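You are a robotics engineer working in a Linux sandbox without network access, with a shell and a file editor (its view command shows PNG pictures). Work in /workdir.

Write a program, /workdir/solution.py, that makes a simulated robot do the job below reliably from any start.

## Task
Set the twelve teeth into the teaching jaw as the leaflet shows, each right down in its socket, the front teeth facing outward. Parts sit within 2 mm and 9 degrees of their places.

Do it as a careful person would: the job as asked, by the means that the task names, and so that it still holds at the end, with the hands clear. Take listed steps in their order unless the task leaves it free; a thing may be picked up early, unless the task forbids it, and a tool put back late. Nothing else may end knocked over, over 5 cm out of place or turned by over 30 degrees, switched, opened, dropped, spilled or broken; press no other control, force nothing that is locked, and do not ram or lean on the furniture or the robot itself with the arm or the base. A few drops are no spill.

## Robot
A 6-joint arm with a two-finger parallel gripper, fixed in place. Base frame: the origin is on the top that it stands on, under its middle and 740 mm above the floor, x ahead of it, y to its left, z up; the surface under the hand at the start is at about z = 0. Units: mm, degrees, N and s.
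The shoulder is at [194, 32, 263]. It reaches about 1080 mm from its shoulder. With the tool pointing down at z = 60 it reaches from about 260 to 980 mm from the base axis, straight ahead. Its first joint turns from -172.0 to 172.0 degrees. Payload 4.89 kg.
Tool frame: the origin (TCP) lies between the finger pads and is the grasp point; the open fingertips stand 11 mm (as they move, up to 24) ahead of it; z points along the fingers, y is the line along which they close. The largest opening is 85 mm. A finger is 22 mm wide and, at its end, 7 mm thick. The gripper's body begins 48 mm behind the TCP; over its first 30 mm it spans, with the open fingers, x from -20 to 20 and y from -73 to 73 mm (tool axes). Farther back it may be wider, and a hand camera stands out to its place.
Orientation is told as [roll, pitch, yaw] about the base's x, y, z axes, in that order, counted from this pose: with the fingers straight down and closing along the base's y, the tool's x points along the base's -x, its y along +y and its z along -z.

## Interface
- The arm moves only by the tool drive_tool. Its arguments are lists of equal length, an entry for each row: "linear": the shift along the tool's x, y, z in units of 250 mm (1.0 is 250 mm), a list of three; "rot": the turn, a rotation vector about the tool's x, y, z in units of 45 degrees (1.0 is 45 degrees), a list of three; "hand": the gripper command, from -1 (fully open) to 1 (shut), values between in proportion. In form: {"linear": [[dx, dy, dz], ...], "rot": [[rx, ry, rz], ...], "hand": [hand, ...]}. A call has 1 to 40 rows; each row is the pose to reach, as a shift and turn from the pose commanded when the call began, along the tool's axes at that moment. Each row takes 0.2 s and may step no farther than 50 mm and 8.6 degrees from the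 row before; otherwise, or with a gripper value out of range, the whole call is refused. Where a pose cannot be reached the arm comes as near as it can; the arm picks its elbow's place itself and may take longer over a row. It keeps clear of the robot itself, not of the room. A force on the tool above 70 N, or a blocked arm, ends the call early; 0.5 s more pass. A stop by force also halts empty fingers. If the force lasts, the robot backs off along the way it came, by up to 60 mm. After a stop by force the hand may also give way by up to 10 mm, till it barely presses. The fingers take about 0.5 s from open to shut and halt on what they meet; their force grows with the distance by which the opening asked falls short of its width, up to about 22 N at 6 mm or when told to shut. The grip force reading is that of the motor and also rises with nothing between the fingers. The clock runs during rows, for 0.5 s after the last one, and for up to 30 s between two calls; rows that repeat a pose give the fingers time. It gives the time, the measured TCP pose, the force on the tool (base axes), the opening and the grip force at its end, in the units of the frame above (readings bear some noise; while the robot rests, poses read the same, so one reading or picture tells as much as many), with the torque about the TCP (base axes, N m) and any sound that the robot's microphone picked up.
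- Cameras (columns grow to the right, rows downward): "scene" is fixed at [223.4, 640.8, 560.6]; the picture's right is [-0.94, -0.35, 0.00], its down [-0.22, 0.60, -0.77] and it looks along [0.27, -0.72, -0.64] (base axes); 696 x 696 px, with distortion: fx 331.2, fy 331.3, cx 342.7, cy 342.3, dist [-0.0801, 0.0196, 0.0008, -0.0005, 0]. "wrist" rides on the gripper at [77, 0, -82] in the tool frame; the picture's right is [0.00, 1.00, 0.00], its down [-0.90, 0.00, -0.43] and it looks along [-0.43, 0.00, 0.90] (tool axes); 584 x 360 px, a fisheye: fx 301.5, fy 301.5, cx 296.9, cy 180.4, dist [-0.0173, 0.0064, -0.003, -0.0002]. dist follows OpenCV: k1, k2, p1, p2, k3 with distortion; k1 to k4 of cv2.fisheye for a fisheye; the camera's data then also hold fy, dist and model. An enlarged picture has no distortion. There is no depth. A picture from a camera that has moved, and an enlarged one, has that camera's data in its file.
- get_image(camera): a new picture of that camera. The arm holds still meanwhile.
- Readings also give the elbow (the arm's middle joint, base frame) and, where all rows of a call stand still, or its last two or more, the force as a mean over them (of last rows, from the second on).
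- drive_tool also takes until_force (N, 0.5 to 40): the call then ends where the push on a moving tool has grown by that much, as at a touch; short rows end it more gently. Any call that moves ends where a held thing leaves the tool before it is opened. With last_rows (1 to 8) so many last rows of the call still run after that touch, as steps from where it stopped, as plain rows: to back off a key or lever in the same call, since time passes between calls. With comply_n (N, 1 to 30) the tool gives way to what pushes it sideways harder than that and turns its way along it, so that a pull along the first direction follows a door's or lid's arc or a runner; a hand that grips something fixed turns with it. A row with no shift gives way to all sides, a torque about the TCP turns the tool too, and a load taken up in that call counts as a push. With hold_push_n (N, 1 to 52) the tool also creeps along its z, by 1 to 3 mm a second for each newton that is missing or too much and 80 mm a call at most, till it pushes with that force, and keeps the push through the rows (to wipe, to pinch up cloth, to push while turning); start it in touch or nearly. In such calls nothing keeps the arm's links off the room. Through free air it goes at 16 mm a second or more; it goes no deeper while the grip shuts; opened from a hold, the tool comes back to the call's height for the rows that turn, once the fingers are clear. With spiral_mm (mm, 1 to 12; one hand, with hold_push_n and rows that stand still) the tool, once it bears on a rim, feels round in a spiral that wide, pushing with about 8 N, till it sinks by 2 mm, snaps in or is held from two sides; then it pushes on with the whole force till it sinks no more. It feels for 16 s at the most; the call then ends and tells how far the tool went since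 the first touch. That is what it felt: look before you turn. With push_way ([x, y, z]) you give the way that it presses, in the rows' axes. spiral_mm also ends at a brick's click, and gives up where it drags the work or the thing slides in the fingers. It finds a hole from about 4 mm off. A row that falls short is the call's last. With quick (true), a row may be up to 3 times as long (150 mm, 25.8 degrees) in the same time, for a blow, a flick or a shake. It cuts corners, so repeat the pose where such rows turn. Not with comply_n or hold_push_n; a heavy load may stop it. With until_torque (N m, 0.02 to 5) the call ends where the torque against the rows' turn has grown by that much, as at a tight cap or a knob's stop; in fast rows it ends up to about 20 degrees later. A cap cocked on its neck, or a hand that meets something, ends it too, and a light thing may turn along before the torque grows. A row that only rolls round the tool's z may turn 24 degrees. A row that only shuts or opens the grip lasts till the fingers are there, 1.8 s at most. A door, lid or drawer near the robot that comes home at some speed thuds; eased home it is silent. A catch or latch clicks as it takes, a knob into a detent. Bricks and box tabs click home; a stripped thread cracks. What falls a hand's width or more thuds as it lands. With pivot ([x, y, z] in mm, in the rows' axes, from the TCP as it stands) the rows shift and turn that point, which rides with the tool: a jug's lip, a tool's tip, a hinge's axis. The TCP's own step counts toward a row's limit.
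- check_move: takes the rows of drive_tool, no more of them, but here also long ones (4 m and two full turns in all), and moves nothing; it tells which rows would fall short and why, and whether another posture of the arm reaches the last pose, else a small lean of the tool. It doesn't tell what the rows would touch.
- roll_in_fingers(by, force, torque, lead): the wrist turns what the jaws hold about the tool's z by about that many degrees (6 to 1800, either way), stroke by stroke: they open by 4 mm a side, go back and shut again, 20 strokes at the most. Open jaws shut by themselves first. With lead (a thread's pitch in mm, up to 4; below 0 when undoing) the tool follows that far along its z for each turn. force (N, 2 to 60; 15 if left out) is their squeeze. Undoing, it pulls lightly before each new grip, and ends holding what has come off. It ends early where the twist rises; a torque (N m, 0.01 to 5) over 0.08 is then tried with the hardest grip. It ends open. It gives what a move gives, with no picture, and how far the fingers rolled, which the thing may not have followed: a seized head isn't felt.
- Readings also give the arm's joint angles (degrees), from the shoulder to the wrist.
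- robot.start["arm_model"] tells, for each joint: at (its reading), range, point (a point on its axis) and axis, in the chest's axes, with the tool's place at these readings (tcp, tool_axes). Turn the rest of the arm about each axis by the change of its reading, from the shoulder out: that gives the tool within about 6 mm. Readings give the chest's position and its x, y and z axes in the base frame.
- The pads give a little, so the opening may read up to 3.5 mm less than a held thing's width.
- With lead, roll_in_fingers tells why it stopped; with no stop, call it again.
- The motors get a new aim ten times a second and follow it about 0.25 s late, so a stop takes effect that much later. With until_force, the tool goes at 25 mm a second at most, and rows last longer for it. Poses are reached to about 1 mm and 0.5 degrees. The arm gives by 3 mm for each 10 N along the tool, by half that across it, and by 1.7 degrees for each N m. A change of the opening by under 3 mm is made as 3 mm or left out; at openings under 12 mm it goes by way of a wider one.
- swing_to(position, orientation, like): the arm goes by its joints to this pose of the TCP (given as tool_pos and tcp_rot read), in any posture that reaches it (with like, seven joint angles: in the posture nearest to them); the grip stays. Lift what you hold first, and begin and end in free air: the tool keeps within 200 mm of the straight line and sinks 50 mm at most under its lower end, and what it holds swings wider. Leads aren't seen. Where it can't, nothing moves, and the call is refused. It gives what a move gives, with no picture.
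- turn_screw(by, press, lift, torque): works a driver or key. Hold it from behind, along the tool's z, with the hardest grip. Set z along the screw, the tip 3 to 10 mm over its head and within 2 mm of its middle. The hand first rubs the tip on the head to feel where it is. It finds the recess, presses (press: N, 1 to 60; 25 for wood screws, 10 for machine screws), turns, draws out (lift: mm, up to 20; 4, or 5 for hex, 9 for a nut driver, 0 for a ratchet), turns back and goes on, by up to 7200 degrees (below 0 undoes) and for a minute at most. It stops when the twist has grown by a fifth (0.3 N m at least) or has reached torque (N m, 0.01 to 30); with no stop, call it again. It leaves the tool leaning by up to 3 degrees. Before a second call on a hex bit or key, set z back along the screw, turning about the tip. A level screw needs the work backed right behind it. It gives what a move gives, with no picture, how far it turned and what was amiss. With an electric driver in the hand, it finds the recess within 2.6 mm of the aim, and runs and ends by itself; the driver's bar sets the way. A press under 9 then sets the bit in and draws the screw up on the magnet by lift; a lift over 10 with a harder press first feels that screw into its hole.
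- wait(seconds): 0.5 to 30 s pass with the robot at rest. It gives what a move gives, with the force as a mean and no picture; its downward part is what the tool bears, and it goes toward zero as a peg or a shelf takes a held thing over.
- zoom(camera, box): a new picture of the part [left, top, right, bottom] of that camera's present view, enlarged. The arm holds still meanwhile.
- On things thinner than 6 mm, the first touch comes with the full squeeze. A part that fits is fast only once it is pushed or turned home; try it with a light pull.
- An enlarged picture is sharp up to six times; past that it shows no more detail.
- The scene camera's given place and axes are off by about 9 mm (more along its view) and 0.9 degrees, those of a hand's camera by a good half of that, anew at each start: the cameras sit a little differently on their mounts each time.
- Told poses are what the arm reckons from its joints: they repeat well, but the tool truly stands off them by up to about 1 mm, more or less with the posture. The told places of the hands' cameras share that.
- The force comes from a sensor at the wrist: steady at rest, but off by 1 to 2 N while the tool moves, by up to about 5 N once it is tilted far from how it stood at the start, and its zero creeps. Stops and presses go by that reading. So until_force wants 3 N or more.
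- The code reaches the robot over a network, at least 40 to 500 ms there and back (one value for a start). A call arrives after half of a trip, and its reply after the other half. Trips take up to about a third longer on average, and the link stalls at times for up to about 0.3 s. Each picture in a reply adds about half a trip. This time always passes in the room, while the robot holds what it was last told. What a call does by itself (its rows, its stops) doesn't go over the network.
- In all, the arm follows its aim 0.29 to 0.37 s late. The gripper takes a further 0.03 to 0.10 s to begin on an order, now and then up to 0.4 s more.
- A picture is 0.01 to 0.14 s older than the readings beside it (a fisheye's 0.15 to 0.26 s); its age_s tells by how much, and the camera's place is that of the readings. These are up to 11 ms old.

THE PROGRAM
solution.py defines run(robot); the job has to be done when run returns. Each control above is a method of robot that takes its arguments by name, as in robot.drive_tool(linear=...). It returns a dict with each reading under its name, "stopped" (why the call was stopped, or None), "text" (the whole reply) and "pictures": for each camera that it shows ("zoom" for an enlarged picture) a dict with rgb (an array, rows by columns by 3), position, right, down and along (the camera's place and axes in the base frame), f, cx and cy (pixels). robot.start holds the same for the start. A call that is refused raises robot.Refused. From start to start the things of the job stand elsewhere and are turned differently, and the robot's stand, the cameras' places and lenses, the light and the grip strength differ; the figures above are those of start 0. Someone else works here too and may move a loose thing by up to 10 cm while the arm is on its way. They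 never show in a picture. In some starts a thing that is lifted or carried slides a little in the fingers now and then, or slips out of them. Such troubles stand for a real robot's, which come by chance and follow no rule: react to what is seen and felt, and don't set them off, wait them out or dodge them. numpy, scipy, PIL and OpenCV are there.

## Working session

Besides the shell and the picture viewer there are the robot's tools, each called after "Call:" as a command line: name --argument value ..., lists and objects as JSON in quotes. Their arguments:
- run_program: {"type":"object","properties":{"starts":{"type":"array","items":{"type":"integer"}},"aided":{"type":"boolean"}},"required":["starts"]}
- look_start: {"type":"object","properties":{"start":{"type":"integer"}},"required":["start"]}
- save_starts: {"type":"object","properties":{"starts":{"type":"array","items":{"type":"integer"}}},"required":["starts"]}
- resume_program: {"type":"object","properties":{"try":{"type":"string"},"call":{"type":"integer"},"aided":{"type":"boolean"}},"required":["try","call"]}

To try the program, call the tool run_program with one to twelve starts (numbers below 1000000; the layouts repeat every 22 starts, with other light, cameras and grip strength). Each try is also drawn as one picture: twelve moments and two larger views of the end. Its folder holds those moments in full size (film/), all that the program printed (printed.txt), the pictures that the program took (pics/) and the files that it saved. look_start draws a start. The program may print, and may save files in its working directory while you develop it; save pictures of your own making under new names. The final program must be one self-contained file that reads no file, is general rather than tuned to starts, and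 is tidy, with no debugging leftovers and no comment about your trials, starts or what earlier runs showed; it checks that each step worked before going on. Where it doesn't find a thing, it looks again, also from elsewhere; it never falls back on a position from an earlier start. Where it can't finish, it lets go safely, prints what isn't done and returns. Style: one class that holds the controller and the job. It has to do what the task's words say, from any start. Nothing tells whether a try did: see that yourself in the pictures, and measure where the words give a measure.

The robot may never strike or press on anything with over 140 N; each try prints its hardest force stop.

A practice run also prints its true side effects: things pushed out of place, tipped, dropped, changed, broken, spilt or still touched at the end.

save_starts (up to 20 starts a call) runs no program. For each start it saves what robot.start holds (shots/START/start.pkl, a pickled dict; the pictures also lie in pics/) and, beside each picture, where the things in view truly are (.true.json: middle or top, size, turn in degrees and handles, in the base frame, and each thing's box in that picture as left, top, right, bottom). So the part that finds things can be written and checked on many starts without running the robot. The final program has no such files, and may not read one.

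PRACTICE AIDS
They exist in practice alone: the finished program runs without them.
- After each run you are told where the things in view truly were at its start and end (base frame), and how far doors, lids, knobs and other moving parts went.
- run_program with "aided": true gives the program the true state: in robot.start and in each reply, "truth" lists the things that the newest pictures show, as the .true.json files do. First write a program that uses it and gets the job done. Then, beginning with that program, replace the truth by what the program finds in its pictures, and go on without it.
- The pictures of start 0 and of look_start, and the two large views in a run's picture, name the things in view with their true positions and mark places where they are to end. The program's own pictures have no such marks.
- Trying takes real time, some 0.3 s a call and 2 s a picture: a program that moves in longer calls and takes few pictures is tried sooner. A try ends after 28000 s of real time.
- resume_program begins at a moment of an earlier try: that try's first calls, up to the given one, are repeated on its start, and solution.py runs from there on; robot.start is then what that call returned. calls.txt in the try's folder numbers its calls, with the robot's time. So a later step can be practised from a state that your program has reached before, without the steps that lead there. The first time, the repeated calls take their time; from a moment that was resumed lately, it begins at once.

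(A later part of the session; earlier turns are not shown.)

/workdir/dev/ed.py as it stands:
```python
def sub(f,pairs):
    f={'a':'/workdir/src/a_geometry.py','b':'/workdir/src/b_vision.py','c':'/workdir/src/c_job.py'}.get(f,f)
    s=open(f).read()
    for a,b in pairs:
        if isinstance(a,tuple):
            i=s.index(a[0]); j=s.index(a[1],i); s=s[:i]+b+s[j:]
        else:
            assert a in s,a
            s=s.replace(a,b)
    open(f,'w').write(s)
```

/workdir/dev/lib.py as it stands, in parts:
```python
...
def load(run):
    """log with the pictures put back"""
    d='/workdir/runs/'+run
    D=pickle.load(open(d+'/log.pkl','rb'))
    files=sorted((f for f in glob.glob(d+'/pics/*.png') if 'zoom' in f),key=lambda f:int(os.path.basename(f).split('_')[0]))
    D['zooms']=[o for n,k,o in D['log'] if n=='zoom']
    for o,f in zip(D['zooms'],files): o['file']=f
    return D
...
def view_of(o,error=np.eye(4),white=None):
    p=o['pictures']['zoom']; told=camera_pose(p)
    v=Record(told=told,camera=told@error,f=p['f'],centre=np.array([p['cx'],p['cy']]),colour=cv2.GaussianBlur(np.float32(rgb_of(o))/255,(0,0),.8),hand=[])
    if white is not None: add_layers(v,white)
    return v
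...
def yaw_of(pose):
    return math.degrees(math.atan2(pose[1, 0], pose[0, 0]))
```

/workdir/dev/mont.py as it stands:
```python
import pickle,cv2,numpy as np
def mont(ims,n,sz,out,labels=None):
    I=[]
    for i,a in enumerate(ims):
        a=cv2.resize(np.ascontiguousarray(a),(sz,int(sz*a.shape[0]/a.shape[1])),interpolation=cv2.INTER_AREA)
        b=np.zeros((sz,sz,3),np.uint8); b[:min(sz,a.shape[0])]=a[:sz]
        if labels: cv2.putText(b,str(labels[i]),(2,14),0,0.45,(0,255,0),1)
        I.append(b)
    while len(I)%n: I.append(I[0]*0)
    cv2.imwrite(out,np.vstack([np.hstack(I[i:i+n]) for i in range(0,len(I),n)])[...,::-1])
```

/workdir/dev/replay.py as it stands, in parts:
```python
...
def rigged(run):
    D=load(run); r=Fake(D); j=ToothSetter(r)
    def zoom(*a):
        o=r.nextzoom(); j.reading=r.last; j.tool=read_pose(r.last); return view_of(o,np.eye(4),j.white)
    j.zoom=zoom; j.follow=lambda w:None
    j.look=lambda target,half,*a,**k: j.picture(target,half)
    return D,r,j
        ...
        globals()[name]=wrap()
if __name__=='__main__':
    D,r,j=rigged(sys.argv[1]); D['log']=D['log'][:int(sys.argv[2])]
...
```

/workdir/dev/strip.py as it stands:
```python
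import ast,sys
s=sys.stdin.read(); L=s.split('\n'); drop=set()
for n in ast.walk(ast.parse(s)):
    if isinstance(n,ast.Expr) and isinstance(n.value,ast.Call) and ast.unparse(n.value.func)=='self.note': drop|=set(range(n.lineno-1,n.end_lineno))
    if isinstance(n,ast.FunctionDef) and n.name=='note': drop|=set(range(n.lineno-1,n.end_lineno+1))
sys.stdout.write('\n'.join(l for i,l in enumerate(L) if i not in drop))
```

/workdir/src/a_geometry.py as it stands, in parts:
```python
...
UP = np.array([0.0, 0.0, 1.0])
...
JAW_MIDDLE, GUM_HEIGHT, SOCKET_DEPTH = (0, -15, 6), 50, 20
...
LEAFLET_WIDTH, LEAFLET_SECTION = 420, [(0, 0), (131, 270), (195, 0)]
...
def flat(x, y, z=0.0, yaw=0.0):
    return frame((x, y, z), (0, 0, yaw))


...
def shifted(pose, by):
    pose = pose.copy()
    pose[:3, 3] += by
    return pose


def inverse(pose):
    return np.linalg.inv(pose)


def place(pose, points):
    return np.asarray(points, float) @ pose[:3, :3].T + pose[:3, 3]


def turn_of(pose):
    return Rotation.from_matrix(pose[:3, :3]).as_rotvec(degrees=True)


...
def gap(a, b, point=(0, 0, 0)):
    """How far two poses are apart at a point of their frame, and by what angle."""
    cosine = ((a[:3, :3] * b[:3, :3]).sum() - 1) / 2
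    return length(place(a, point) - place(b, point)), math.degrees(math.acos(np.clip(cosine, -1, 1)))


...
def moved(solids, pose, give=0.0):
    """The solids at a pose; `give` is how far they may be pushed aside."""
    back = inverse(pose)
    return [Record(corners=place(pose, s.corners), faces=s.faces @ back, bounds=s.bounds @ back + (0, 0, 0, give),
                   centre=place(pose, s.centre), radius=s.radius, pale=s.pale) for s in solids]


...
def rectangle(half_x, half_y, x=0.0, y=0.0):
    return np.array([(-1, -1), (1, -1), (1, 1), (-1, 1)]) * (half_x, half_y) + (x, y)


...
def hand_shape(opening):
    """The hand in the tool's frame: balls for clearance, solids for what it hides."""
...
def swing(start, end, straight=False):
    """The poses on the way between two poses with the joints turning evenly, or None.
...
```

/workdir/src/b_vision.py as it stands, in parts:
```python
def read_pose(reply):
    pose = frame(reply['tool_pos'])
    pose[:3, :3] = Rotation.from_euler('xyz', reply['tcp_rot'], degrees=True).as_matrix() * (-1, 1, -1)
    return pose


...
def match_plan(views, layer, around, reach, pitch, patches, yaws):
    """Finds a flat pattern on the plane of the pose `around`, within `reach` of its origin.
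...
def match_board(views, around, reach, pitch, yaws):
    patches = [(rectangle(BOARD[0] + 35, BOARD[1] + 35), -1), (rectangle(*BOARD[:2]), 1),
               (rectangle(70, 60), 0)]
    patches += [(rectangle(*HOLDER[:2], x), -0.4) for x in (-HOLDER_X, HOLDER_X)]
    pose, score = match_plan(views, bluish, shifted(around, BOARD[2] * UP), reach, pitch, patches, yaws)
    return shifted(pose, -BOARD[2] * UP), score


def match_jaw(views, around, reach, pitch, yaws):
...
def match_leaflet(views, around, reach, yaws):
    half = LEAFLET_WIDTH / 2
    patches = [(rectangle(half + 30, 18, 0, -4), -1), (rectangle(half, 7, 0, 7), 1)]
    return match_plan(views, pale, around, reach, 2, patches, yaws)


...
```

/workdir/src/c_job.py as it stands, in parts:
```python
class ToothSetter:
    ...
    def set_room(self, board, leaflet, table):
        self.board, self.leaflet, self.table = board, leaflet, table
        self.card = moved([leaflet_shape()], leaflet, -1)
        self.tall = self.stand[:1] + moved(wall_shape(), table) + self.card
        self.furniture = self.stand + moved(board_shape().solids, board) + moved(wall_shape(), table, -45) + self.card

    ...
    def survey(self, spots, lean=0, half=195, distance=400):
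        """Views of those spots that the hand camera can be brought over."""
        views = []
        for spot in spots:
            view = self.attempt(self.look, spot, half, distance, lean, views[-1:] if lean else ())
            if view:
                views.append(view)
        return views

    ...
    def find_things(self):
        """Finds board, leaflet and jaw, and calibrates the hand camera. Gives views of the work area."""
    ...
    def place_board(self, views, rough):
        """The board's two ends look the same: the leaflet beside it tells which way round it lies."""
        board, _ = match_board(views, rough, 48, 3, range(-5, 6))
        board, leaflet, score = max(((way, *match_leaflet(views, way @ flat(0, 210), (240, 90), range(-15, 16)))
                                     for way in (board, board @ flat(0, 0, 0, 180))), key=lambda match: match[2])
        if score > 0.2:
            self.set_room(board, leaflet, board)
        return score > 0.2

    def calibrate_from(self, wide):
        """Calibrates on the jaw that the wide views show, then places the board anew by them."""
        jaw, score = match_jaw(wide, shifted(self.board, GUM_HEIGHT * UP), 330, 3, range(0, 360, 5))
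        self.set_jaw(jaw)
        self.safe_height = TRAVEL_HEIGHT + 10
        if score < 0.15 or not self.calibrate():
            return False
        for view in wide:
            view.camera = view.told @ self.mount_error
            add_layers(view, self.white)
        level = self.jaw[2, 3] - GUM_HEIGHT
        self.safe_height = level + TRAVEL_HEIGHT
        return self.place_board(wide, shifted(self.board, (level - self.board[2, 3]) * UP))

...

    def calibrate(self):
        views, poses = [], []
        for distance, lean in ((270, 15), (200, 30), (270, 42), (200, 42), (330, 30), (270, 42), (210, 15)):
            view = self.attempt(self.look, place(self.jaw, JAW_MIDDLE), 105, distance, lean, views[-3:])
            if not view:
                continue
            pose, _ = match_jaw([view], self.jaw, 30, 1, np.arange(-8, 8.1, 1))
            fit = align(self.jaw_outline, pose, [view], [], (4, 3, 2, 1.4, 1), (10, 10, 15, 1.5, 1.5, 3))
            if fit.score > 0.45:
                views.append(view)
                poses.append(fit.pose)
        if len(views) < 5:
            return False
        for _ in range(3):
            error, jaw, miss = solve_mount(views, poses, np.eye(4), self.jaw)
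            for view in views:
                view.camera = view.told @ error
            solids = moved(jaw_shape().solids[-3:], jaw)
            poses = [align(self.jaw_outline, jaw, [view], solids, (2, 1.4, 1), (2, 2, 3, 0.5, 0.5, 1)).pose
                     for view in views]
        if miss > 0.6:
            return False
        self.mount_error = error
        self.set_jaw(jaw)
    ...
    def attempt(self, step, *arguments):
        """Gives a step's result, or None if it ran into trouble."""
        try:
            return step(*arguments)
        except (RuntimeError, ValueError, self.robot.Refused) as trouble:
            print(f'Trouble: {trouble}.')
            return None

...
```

View /workdir/m1.png

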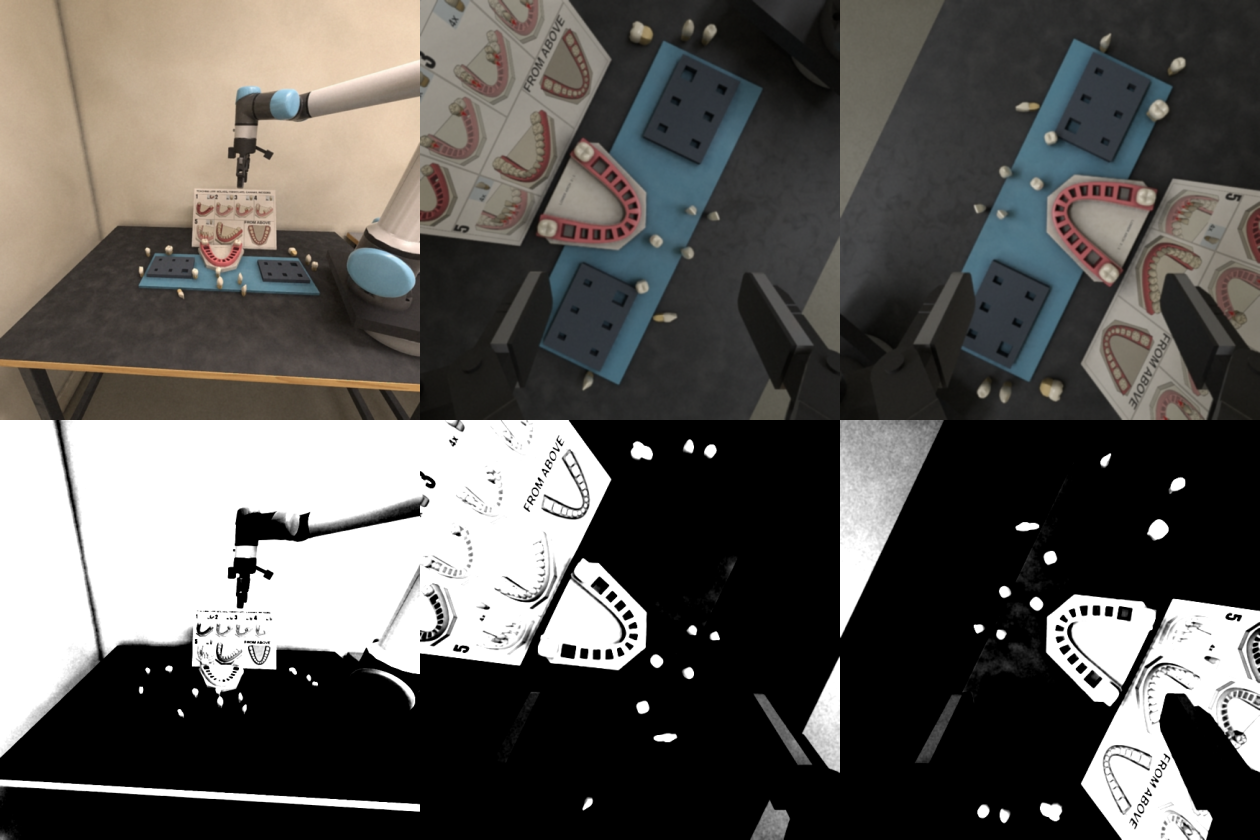

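```bash
cd /workdir && cat > dev/margins.py <<'EOF'
exec(open('/workdir/dev/lib.py').read())
def ml2(views, around, reach, yaws):
    half = LEAFLET_WIDTH / 2
    patches = [(rectangle(half + 30, 28, 0, 2), -1), (rectangle(half, 15, 0, 15), 1)]
    return match_plan(views, pale, around, reach, 2, patches, yaws)
runs=[os.path.basename(d) for d in sorted(glob.glob('/workdir/runs/02[78]_*')+glob.glob('/workdir/runs/03[347]_*'))]
for run in runs:
    D=load(run); S=D['state']; Z=[]; last=None
    for n,k,o in D['log'][:14]:
        if n=='zoom':
            v=view_of(o); v.hand=moved(hand_shape(85).solids,read_pose(last)) if k['camera']=='wrist' else []; Z.append(v)
        else: last=o
    out=[run[:3]+run[9:], S['error'][:3,3].round(), turn_of(S['error']).round(1)]
    for V in (Z[:1],Z[1:3]):
        b,s=match_board(V,S['board'],48,3,range(-5,6)); out+=['| b %.2f'%s]
        for f in (match_leaflet,ml2):
            (l,a),(_,c)=[f(V,w@flat(0,210),(240,90),range(-15,16)) for w in (b,b@flat(0,0,0,180))]
            d=inverse(S['leaflet'])@l; out+=['l %.2f/%.2f (%d %d %d)'%(a,c,d[0,3],d[1,3],yaw_of(d))]
    for V in (Z[1:3],Z[1:2],Z[2:3]):
        jw,s=match_jaw(V,shifted(b,50*UP),330,3,range(0,360,5)); out+=['j %.2f (%d %d)'%(s,*gap(jw,S['jaw'] if S['jaw'] is not None else jw))]
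    print(*out)
EOF
python3 dev/margins.py
```

```text
02745 [ 2. -2. -1.] [ 0.1 -0.   0.1] | b 0.58 l 0.76/0.11 (-32 5 0) l 0.79/0.11 (-30 5 0) | b 0.57 l 0.63/0.08 (-3 2 1) l 0.67/0.09 (-3 2 1) j 0.46 (1 0) j 0.53 (3 0) j 0.54 (4 0)
02747 [ 1.  1. -2.] [ 0.3 -0.2  0.1] | b 0.59 l 0.88/0.00 (19 1 1) l 0.86/0.09 (17 1 1) | b 0.61 l 0.91/0.00 (0 0 0) l 0.87/0.05 (0 0 0) j 0.37 (2 1) j 0.44 (4 1) j 0.44 (2 1)
02754 [-3. -3. -2.] [-0.2  0.  -0.2] | b 0.62 l 0.79/0.04 (-7 12 0) l 0.86/0.05 (-5 12 0) | b 0.62 l 0.79/0.08 (3 0 0) l 0.85/0.08 (1 0 0) j 0.45 (1 0) j 0.53 (4 0) j 0.53 (1 0)
02762 [ 1. -5. -1.] [0.6 0.1 0.4] | b 0.67 l 0.90/0.09 (21 14 0) l 0.89/0.07 (19 14 0) | b 0.48 l 0.40/0.05 (3 -8 0) l 0.53/0.05 (0 -8 0) j 0.21 (12 1) j 0.55 (10 1) j 0.55 (12 1)
02763 [-1. -5.  9.] [0.  0.1 0.1] | b 0.59 l 0.86/0.11 (5 3 0) l 0.81/0.15 (5 3 0) | b 0.58 l 0.64/0.08 (6 0 0) l 0.73/0.09 (6 0 0) j 0.35 (1 0) j 0.53 (5 0) j 0.55 (4 0)
028114 [1. 3. 4.] [ 0.1 -0.4 -0.3] | b 0.21 l 0.36/0.04 (7 16 1) l 0.55/0.04 (9 14 2) | b 0.71 l 0.50/0.06 (-7 -1 1) l 0.55/0.03 (-13 0 -1) j 0.38 (0 0) j 0.54 (3 0) j 0.55 (4 0)
028119 [3. 6. 3.] [-0.1 -0.3  0.1] | b 0.60 l 0.84/0.13 (-2 0 0) l 0.90/0.18 (-2 0 0) | b 0.51 l 0.52/0.09 (0 7 0) l 0.65/0.09 (3 3 1) j 0.28 (7 0) j 0.54 (8 0) j 0.58 (7 0)
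028121 [ 1. -8.  4.] [-0.2  0.3  0.2] | b 0.69 l 0.72/0.11 (1 3 0) l 0.80/0.12 (1 3 0) | b 0.60 l 0.48/0.13 (-5 4 0) l 0.59/0.15 (-3 0 0) j 0.19 (6 0) j 0.50 (9 0) j 0.54 (6 0)
028123 [ 4. -4.  1.] [ 0.2 -0.1 -0.2] | b 0.55 l 0.84/0.08 (10 0 1) l 0.84/0.08 (12 0 1) | b 0.60 l 0.85/0.10 (0 1 0) l 0.83/0.08 (0 1 0) j 0.20 (6 0) j 0.54 (6 0) j 0.52 (8 0)
028125 [-2. -3. -1.] [-0.3  0.1  0.6] | b 0.68 l 0.87/0.05 (-2 2 1) l 0.87/0.23 (-2 2 1) | b 0.68 l 0.85/0.01 (0 0 0) l 0.79/0.22 (0 0 0) j 0.51 (1 1) j 0.51 (1 1) j 0.52 (1 1)
028126 [-2. -3. -4.] [0.3 0.2 0.4] | b 0.42 l 0.79/0.08 (-17 7 -1) l 0.88/0.17 (-17 7 -1) | b 0.64 l 0.75/0.10 (-2 -1 0) l 0.80/0.18 (0 -1 0) j 0.29 (2 1) j 0.46 (4 1) j 0.44 (8 1)
028130 [ 1.  0. -3.] [ 0.2  0.2 -0.2] | b 0.64 l 0.86/0.07 (-2 -3 0) l 0.80/0.11 (-2 -3 0) | b 0.63 l 0.84/0.08 (-1 0 0) l 0.83/0.08 (-1 0 0) j 0.34 (0 1) j 0.47 (3 1) j 0.49 (4 1)
028131 [ 3. -1.  9.] [ 0.2 -0.1 -0. ] | b 0.69 l 0.81/0.03 (-9 -1 0) l 0.75/0.10 (-3 -2 0) | b 0.71 l 0.87/0.05 (-2 3 0) l 0.85/0.05 (-2 3 0) j 0.39 (0 1) j 0.48 (2 1) j 0.48 (3 1)
033200 [-3.  3. 11.] [0.1 0.  0. ] | b 0.65 l 0.44/0.07 (27 -1 0) l 0.65/0.07 (29 -1 0) | b 0.68 l 0.79/0.14 (1 5 0) l 0.77/0.11 (3 5 0) j 0.28 (1 1) j 0.47 (4 1) j 0.43 (4 1)
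033201 [ 1. -3. -1.] [-0.2  0.3 -0.2] | b 0.57 l 0.87/0.00 (-1 -3 0) l 0.85/0.04 (-1 -3 0) | b 0.62 l 0.88/0.00 (2 1 0) l 0.86/0.03 (2 1 0) j 0.36 (2 1) j 0.48 (2 1) j 0.49 (4 1)
033202 [-7.  2. -3.] [ 0.2  0.  -0.3] | b 0.59 l 0.82/0.10 (-6 0 0) l 0.84/0.11 (-14 0 0) | b 0.64 l 0.30/0.03 (-11 10 -6) l 0.51/0.03 (0 8 -6) j 0.25 (6 0) j 0.53 (5 0) j 0.49 (6 0)
033204 [-5.  3. -4.] [ 0.3 -0.2 -0.5] | b 0.66 l 0.70/0.09 (-10 0 -1) l 0.78/0.11 (3 1 -1) | b 0.64 l 0.60/0.00 (-11 3 -1) l 0.69/0.12 (-5 3 -1) j 0.22 (8 3) j 0.41 (8 1) j 0.43 (6 1)
033210 [ 4.  1. 10.] [-0.1  0.2  0.1] | b 0.60 l 0.84/0.21 (-8 -3 1) l 0.83/0.18 (-8 -3 1) | b 0.57 l 0.77/0.16 (-12 7 0) l 0.78/0.13 (-12 7 0) j 0.22 (3 0) j 0.53 (7 0) j 0.55 (5 0)
034211 [-2.  8.  3.] [ 0.2 -0.1  0.3] | b 0.54 l 0.82/0.10 (-10 -7 0) l 0.84/0.10 (-22 -8 0) | b 0.61 l 0.77/0.09 (-14 2 0) l 0.75/0.07 (-16 2 0) j 0.21 (6 0) j 0.57 (6 0) j 0.51 (8 0)
034212 [0. 4. 2.] [-0.1 -0.5  0.3] | b 0.66 l 0.81/0.13 (-25 -8 0) l 0.77/0.12 (-7 -8 0) | b 0.65 l 0.82/0.09 (1 3 0) l 0.82/0.07 (1 3 0) j 0.16 (4 1) j 0.46 (5 1) j 0.46 (7 1)
034213 [ 1.  3. -3.] [-0.  -0.  -0.4] | b 0.65 l 0.83/0.09 (-12 -6 0) l 0.84/0.30 (-22 -6 0) | b 0.66 l 0.84/0.00 (-3 1 0) l 0.83/0.22 (-3 1 0) j 0.41 (1 0) j 0.48 (1 0) j 0.47 (5 0)
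034214 [ 1.  7. -1.] [ 0.3 -0.5  0.2] | b 0.64 l 0.83/0.15 (-36 2 0) l 0.81/0.24 (-34 2 0) | b 0.64 l 0.80/0.11 (-1 0 0) l 0.80/0.19 (-1 0 0) j 0.28 (2 0) j 0.51 (7 0) j 0.48 (4 0)
034215 [-0.  1.  9.] [-0.9 -0.2  0.1] | b 0.65 l 0.90/0.07 (-4 -2 0) l 0.87/0.08 (-4 -2 0) | b 0.54 l 0.42/0.04 (12 4 2) l 0.64/0.06 (14 4 2) j 0.22 (8 1) j 0.51 (8 1) j 0.51 (7 1)
034216 [-1. -4.  5.] [ 0.1 -0.1  0.4] | b 0.64 l 0.88/0.14 (-4 -1 -1) l 0.88/0.08 (0 -3 0) | b 0.57 l 0.67/0.08 (4 0 0) l 0.76/0.07 (4 0 0) j 0.30 (0 1) j 0.54 (4 1) j 0.54 (6 1)
034217 [ -3.  -0. -10.] [-0.7  0.4 -0.5] | b 0.60 l 0.93/0.12 (-4 3 0) l 0.90/0.09 (-4 3 0) | b 0.60 l 0.59/0.09 (5 2 0) l 0.72/0.09 (6 -1 1) j 0.26 (3 1) j 0.49 (8 1) j 0.50 (3 1)
034218 [-3.  4. -4.] [-0.   0.4 -0. ] | b 0.62 l 0.88/0.07 (-18 2 0) l 0.85/0.14 (-14 2 0) | b 0.63 l 0.80/0.08 (-2 0 0) l 0.85/0.08 (-2 0 0) j 0.31 (0 1) j 0.42 (0 1) j 0.42 (6 1)
034219 [ 2.  4. -4.] [0.1 0.1 0.6] | b 0.46 l 0.63/0.03 (-13 30 0) l 0.79/0.04 (-13 30 0) | b 0.67 l 0.68/0.03 (-1 0 0) l 0.76/0.05 (0 -1 0) j 0.30 (3 2) j 0.46 (6 2) j 0.45 (3 2)
034220 [ 7.  0. -2.] [-0.3 -0.1 -0.4] | b 0.52 l 0.86/0.13 (1 9 0) l 0.85/0.13 (0 9 0) | b 0.54 l 0.56/0.09 (-4 -3 0) l 0.71/0.09 (-4 -3 0) j 0.26 (7 0) j 0.50 (10 0) j 0.48 (4 0)
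034221 [-2.  1.  9.] [ 0.1 -0.3  0. ] | b 0.60 l 0.77/0.12 (-15 7 1) l 0.79/0.12 (-15 7 1) | b 0.58 l 0.68/0.10 (-23 5 0) l 0.66/0.10 (-15 4 0) j 0.28 (1 0) j 0.55 (6 0) j 0.54 (3 0)
034223 [1. 2. 0.] [0.3 0.2 0.1] | b 0.60 l 0.87/0.00 (-9 -11 1) l 0.84/0.06 (-9 -11 1) | b 0.61 l 0.90/0.00 (-1 2 0) l 0.87/0.04 (-1 2 0) j 0.37 (1 1) j 0.48 (2 1) j 0.46 (3 1)
037310 [0. 4. 1.] [0.1 0.3 0.6] | b 0.58 l 0.28/0.03 (-17 -12 0) l 0.54/0.04 (-17 -12 0) | b 0.64 l 0.49/0.09 (4 8 0) l 0.64/0.08 (-1 1 -1) j 0.21 (4 3) j 0.43 (7 3) j 0.42 (4 1)
037311 [0. 0. 0.] [0. 0. 0.] | b 0.58 l 0.88/0.00 (0 7 0) l 0.86/0.08 (0 7 0) | b 0.57 l 0.73/0.01 (0 0 -1) l 0.79/0.02 (5 -1 0) j 0.28 (3 0) j 0.34 (2 4) j 0.32 (6 0)
037312 [0. 0. 0.] [0. 0. 0.] | b 0.65 l 0.27/0.04 (2 9 0) l 0.51/0.04 (2 9 0) | b 0.59 l 0.17/0.03 (-7 -4 -3) l 0.46/0.04 (-9 -4 -3) j 0.26 (0 0) j 0.51 (0 0) j 0.52 (0 0)
037313 [4. 1. 6.] [-0.1 -0.5  0.6] | b 0.55 l 0.90/0.09 (-14 -7 0) l 0.88/0.07 (-14 -7 0) | b 0.61 l 0.83/0.08 (-6 3 0) l 0.84/0.06 (-6 3 0) j 0.47 (1 1) j 0.49 (1 1) j 0.49 (1 1)
037314 [-2. -3. -2.] [-0.1 -0.1 -0. ] | b 0.66 l 0.68/0.00 (-8 4 0) l 0.78/0.12 (-4 4 0) | b 0.65 l 0.66/0.10 (-10 2 0) l 0.73/0.13 (-14 2 -1) j 0.31 (2 1) j 0.33 (2 1) j 0.35 (1 1)
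037315 [ 0. -0. -7.] [-0.2 -0.1 -0.6] | b 0.66 l 0.72/0.04 (-12 4 0) l 0.72/0.24 (-10 6 0) | b 0.69 l 0.79/0.03 (0 0 0) l 0.81/0.20 (0 0 0) j 0.41 (0 1) j 0.51 (0 1) j 0.49 (3 1)
037320 [-5. -3. -2.] [ 0.1 -0.3 -0.1] | b 0.64 l 0.91/0.14 (9 3 0) l 0.91/0.17 (11 3 0) | b 0.56 l 0.66/0.17 (2 -2 1) l 0.75/0.19 (2 -2 1) j 0.20 (7 0) j 0.52 (7 0) j 0.53 (9 0)
037321 [-0.  2. -2.] [-0.2  0.2 -0.8] | b 0.47 l 0.86/0.11 (-19 -18 1) l 0.88/0.11 (-41 -18 1) | b 0.62 l 0.67/0.08 (3 2 0) l 0.71/0.07 (3 0 0) j 0.33 (1 1) j 0.54 (5 1) j 0.54 (2 1)
037322 [-1.  1.  3.] [-0.  0. -0.] | b 0.64 l 0.84/0.16 (-11 13 0) l 0.83/0.17 (-13 13 0) | b 0.70 l 0.90/0.10 (-2 2 0) l 0.88/0.07 (-2 2 0) j 0.44 (2 1) j 0.47 (2 1) j 0.48 (2 1)
037324 [ 1. -0.  8.] [ 0.5  0.4 -0.4] | b 0.54 l 0.78/0.06 (6 18 1) l 0.85/0.10 (6 18 1) | b 0.60 l 0.77/0.12 (2 2 1) l 0.80/0.20 (4 2 1) j 0.22 (5 0) j 0.55 (7 0) j 0.50 (5 0)
037325 [3. 2. 4.] [ 0.2 -0.   0.3] | b 0.64 l 0.89/0.03 (16 1 0) l 0.90/0.12 (18 0 0) | b 0.63 l 0.94/0.07 (-2 4 0) l 0.89/0.12 (-2 4 0) j 0.37 (1 0) j 0.48 (3 0) j 0.47 (2 0)
037326 [-7.  2. -4.] [0.1 0.6 0.2] | b 0.63 l 0.87/0.09 (-6 10 0) l 0.87/0.06 (0 11 0) | b 0.61 l 0.84/0.09 (-3 1 0) l 0.83/0.09 (0 0 0) j 0.48 (4 1) j 0.52 (4 1) j 0.52 (4 1)
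```

```bash
cd /workdir && python3 - <<'EOF'
exec(open('dev/ed.py').read())
sub('b',[("(rectangle(half + 30, 18, 0, -4), -1), (rectangle(half, 7, 0, 7), 1)","(rectangle(half + 30, 28, 0, 2), -1), (rectangle(half, 15, 0, 15), 1)")])
sub('c',[('''        if score > 0.2:
            self.set_room(board, leaflet, board)
        return score > 0.2''','''        if score > 0.3:
            self.set_room(board, leaflet, board)
        return score > 0.3'''),
('''        jaw, score = match_jaw(wide, shifted(self.board, GUM_HEIGHT * UP), 330, 3, range(0, 360, 5))
''','''        jaw, score = max((match_jaw([view], shifted(self.board, GUM_HEIGHT * UP), 330, 3, range(0, 360, 5))
                          for view in wide), key=lambda match: match[1])
'''),
(('    def calibrate(self):','        if len(views) < 5:'),'''    def calibrate(self):
        """Finds how the hand camera sits on its mount, and the jaw's pose, from views of the sockets."""
        taken, views, poses = [], [], []
        for distance, lean in ((270, 15), (200, 30), (270, 42), (200, 42), (330, 30), (270, 42), (210, 15)):
            view = self.attempt(self.look, place(self.jaw, JAW_MIDDLE), 105, distance, lean, taken[-3:])
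            if not view:
                continue
            taken.append(view)
            starts = [match_jaw([view], shifted(self.jaw, rise * UP), 36, 1, range(-8, 9))[0]
                      for rise in range(-20, 21, 8)]
            fit = max((align(self.jaw_outline, start, [view], [], (4, 3, 2, 1.4, 1), (10, 10, 15, 1.5, 1.5, 3))
                       for start in starts), key=lambda fit: fit.score)
            if fit.score > 0.55:
                views.append(view)
                poses.append(fit.pose)
'''),
('''        views = []
        for turn in (0, 90, 90, -270):
            goal = self.tool @ flat(0, 0, 0, turn)
            way = swing(self.tool, goal)
''','''        views = []
        for goal in [self.tool @ flat(0, 0, 0, turn) for turn in (0, 90, 180, 270)]:
            way = swing(self.tool, goal)
''')])
EOF
cat > dev/calm.py <<'EOF'
exec(open('/workdir/dev/replay.py').read().split("if __name__")[0])
runs=[os.path.basename(d) for d in sorted(glob.glob('/workdir/runs/028_*')+glob.glob('/workdir/runs/03[347]_*'))][int(sys.argv[1])::2]
al=align; sm=solve_mount
for run in runs:
    if run.endswith('312'): continue
    D,r,j=rigged(run); sc={}; ms=[]
    def align(*a,**k):
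        f=al(*a,**k)
        if len(a[4])==5: sc[r.i]=max(sc.get(r.i,0),f.score)
        return f
    def solve_mount(*a): o=sm(*a); ms.append(o); return o
    j.refine_room=lambda w:None; t=time.time()
    try: j.find_things()
    except Exception as e: print('EXC',repr(e))
    print(run[9:],np.array(list(sc.values())),'miss %.2f'%ms[-1][2],ms[-1][0][:3,3].round(1),'diff %.2f'%gap(j.mount_error,D['state']['error'])[0],'%.0fs'%(time.time()-t))
EOF
export OMP_NUM_THREADS=1; (python3 dev/calm.py 0 & python3 dev/calm.py 1; wait) 2>&1 | sort
```

```text
114 [0.95 0.95 0.95 0.92 0.95 0.95 0.94] miss 0.12 [1.4 3.3 4. ] diff 0.03 5s
119 [0.95 0.95 0.93 0.95 0.94 0.96 0.96] miss 0.09 [3.  6.5 3. ] diff 0.00 5s
121 [0.95 0.93 0.94 0.94 0.94 0.96 0.94] miss 0.12 [ 1.5 -8.1  4.4] diff 0.02 5s
123 [0.94 0.94 0.94 0.91 0.93 0.93 0.94] miss 0.14 [ 4.2 -3.9  1. ] diff 0.02 5s
125 [0.95 0.95 0.96 0.88 0.94 0.95 0.93] miss 0.10 [-1.6 -2.7 -0.6] diff 0.01 5s
126 [0.96 0.92 0.95 0.93 0.95 0.9  0.95] miss 0.20 [-2.5 -2.8 -4.4] diff 0.05 5s
130 [0.95 0.94 0.96 0.95 0.92 0.96 0.94] miss 0.11 [ 0.9  0.  -3. ] diff 0.01 5s
131 [0.95 0.92 0.92 0.94 0.94 0.93 0.95] miss 0.08 [ 2.8 -1.   8.6] diff 0.02 5s
200 [0.95 0.93 0.95 0.94 0.95 0.92 0.95] miss 0.12 [-3.2  2.6 11.2] diff 0.02 5s
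201 [0.95 0.94 0.95 0.94 0.94 0.94 0.94] miss 0.16 [ 0.5 -2.6 -0.8] diff 0.02 5s
202 [0.95 0.94 0.95 0.9  0.96 0.95 0.95] miss 0.15 [-7.2  2.5 -3.4] diff 0.03 5s
204 [0.94 0.95 0.95 0.94 0.95 0.94 0.94] miss 0.14 [-4.5  2.9 -3.6] diff 0.01 5s
210 [0.94 0.92 0.9  0.95 0.93 0.91 0.91] miss 0.11 [3.6 0.8 9.9] diff 0.02 5s
211 [0.96 0.94 0.96 0.95 0.96 0.94 0.94] miss 0.16 [-2.3  7.5  3.4] diff 0.00 5s
212 [0.95 0.92 0.94 0.94 0.94 0.91 0.93] miss 0.15 [0.3 4.2 1.8] diff 0.04 5s
213 [0.94 0.93 0.94 0.93 0.92 0.95 0.94] miss 0.10 [ 0.7  3.  -2.7] diff 0.03 5s
214 [0.95 0.93 0.93 0.93 0.93 0.9  0.92] miss 0.18 [ 1.2  7.  -1.2] diff 0.01 5s
215 [0.95 0.92 0.93 0.92 0.95 0.9  0.95] miss 0.16 [-0.1  1.1  8.8] diff 0.02 5s
216 [0.94 0.94 0.9  0.95 0.95 0.94 0.94] miss 0.15 [-0.5 -4.4  4.9] diff 0.03 5s
217 [0.94 0.94 0.88 0.89 0.91 0.91 0.9 ] miss 0.15 [-3.   0.2 -9.5] diff 0.42 5s
218 [0.93 0.92 0.92 0.92 0.92 0.95 0.93] miss 0.07 [-3.3  3.7 -4.1] diff 0.01 5s
219 [0.95 0.94 0.92 0.93 0.94 0.92 0.93] miss 0.22 [ 1.6  3.7 -3.6] diff 0.04 5s
220 [0.94 0.9  0.93 0.91 0.94 0.9  0.92] miss 0.14 [ 7.4  0.3 -2.4] diff 0.03 5s
221 [0.97 0.94 0.96 0.96 0.95 0.93 0.95] miss 0.09 [-2.1  1.3  9. ] diff 0.02 5s
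223 [0.95 0.94 0.95 0.95 0.95 0.94 0.94] miss 0.11 [0.8 2.  0.3] diff 0.03 5s
310 [0.95 0.93 0.94 0.93 0.95 0.92 0.93] miss 0.16 [0.  3.5 1.4] diff 0.05 5s
311 [0.94 0.94 0.95 0.94 0.89 0.88 0.89] miss 0.10 [ -1.4   3.7 -10.1] diff 10.87 5s
313 [0.92 0.94 0.94 0.93 0.93 0.94 0.94] miss 0.16 [3.7 0.8 5.7] diff 0.01 5s
314 [0.94 0.93 0.9  0.94 0.66 0.93 0.94] miss 0.10 [-2.3 -2.9 -2.2] diff 0.67 5s
315 [0.94 0.93 0.93 0.94 0.93 0.95 0.95] miss 0.10 [ 0.1 -0.2 -7.1] diff 0.02 5s
320 [0.95 0.95 0.93 0.95 0.93 0.93 0.93] miss 0.15 [-4.7 -2.9 -2.3] diff 0.03 5s
321 [0.95 0.94 0.95 0.93 0.95 0.93 0.93] miss 0.14 [-0.5  1.9 -1.5] diff 0.02 5s
322 [0.95 0.95 0.96 0.94 0.94 0.95 0.95] miss 0.17 [-0.6  1.2  3.4] diff 0.02 5s
324 [0.96 0.93 0.92 0.95 0.94 0.95 0.94] miss 0.09 [ 0.6 -0.3  7.6] diff 0.03 5s
325 [0.95 0.94 0.91 0.94 0.95 0.92 0.94] miss 0.15 [3.1 1.9 4.4] diff 0.02 5s
326 [0.94 0.93 0.9  0.93 0.94 0.93 0.93] miss 0.13 [-7.   2.2 -4.2] diff 0.05 5s
```

```bash
cd /workdir && cat mk.sh && ls && wc -l src/*
```

```text
#!/bin/sh
cd /workdir
if [ "$1" = final ]; then cat src/a_* src/b_* src/c_* | python3 dev/strip.py > solution.py; else cat src/a_* src/b_* src/c_* dev/hook.py > solution.py; fi
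python3 -m py_compile solution.py && wc -l solution.py
__pycache__
dev
hold.png
keep
m1.png
m2.png
m3.png
m4.png
m5.png
mk.sh
ov.py
pics
runs
shots
solution.py
src
start0
  558 src/a_geometry.py
  338 src/b_vision.py
  954 src/c_job.py
 1850 total
```

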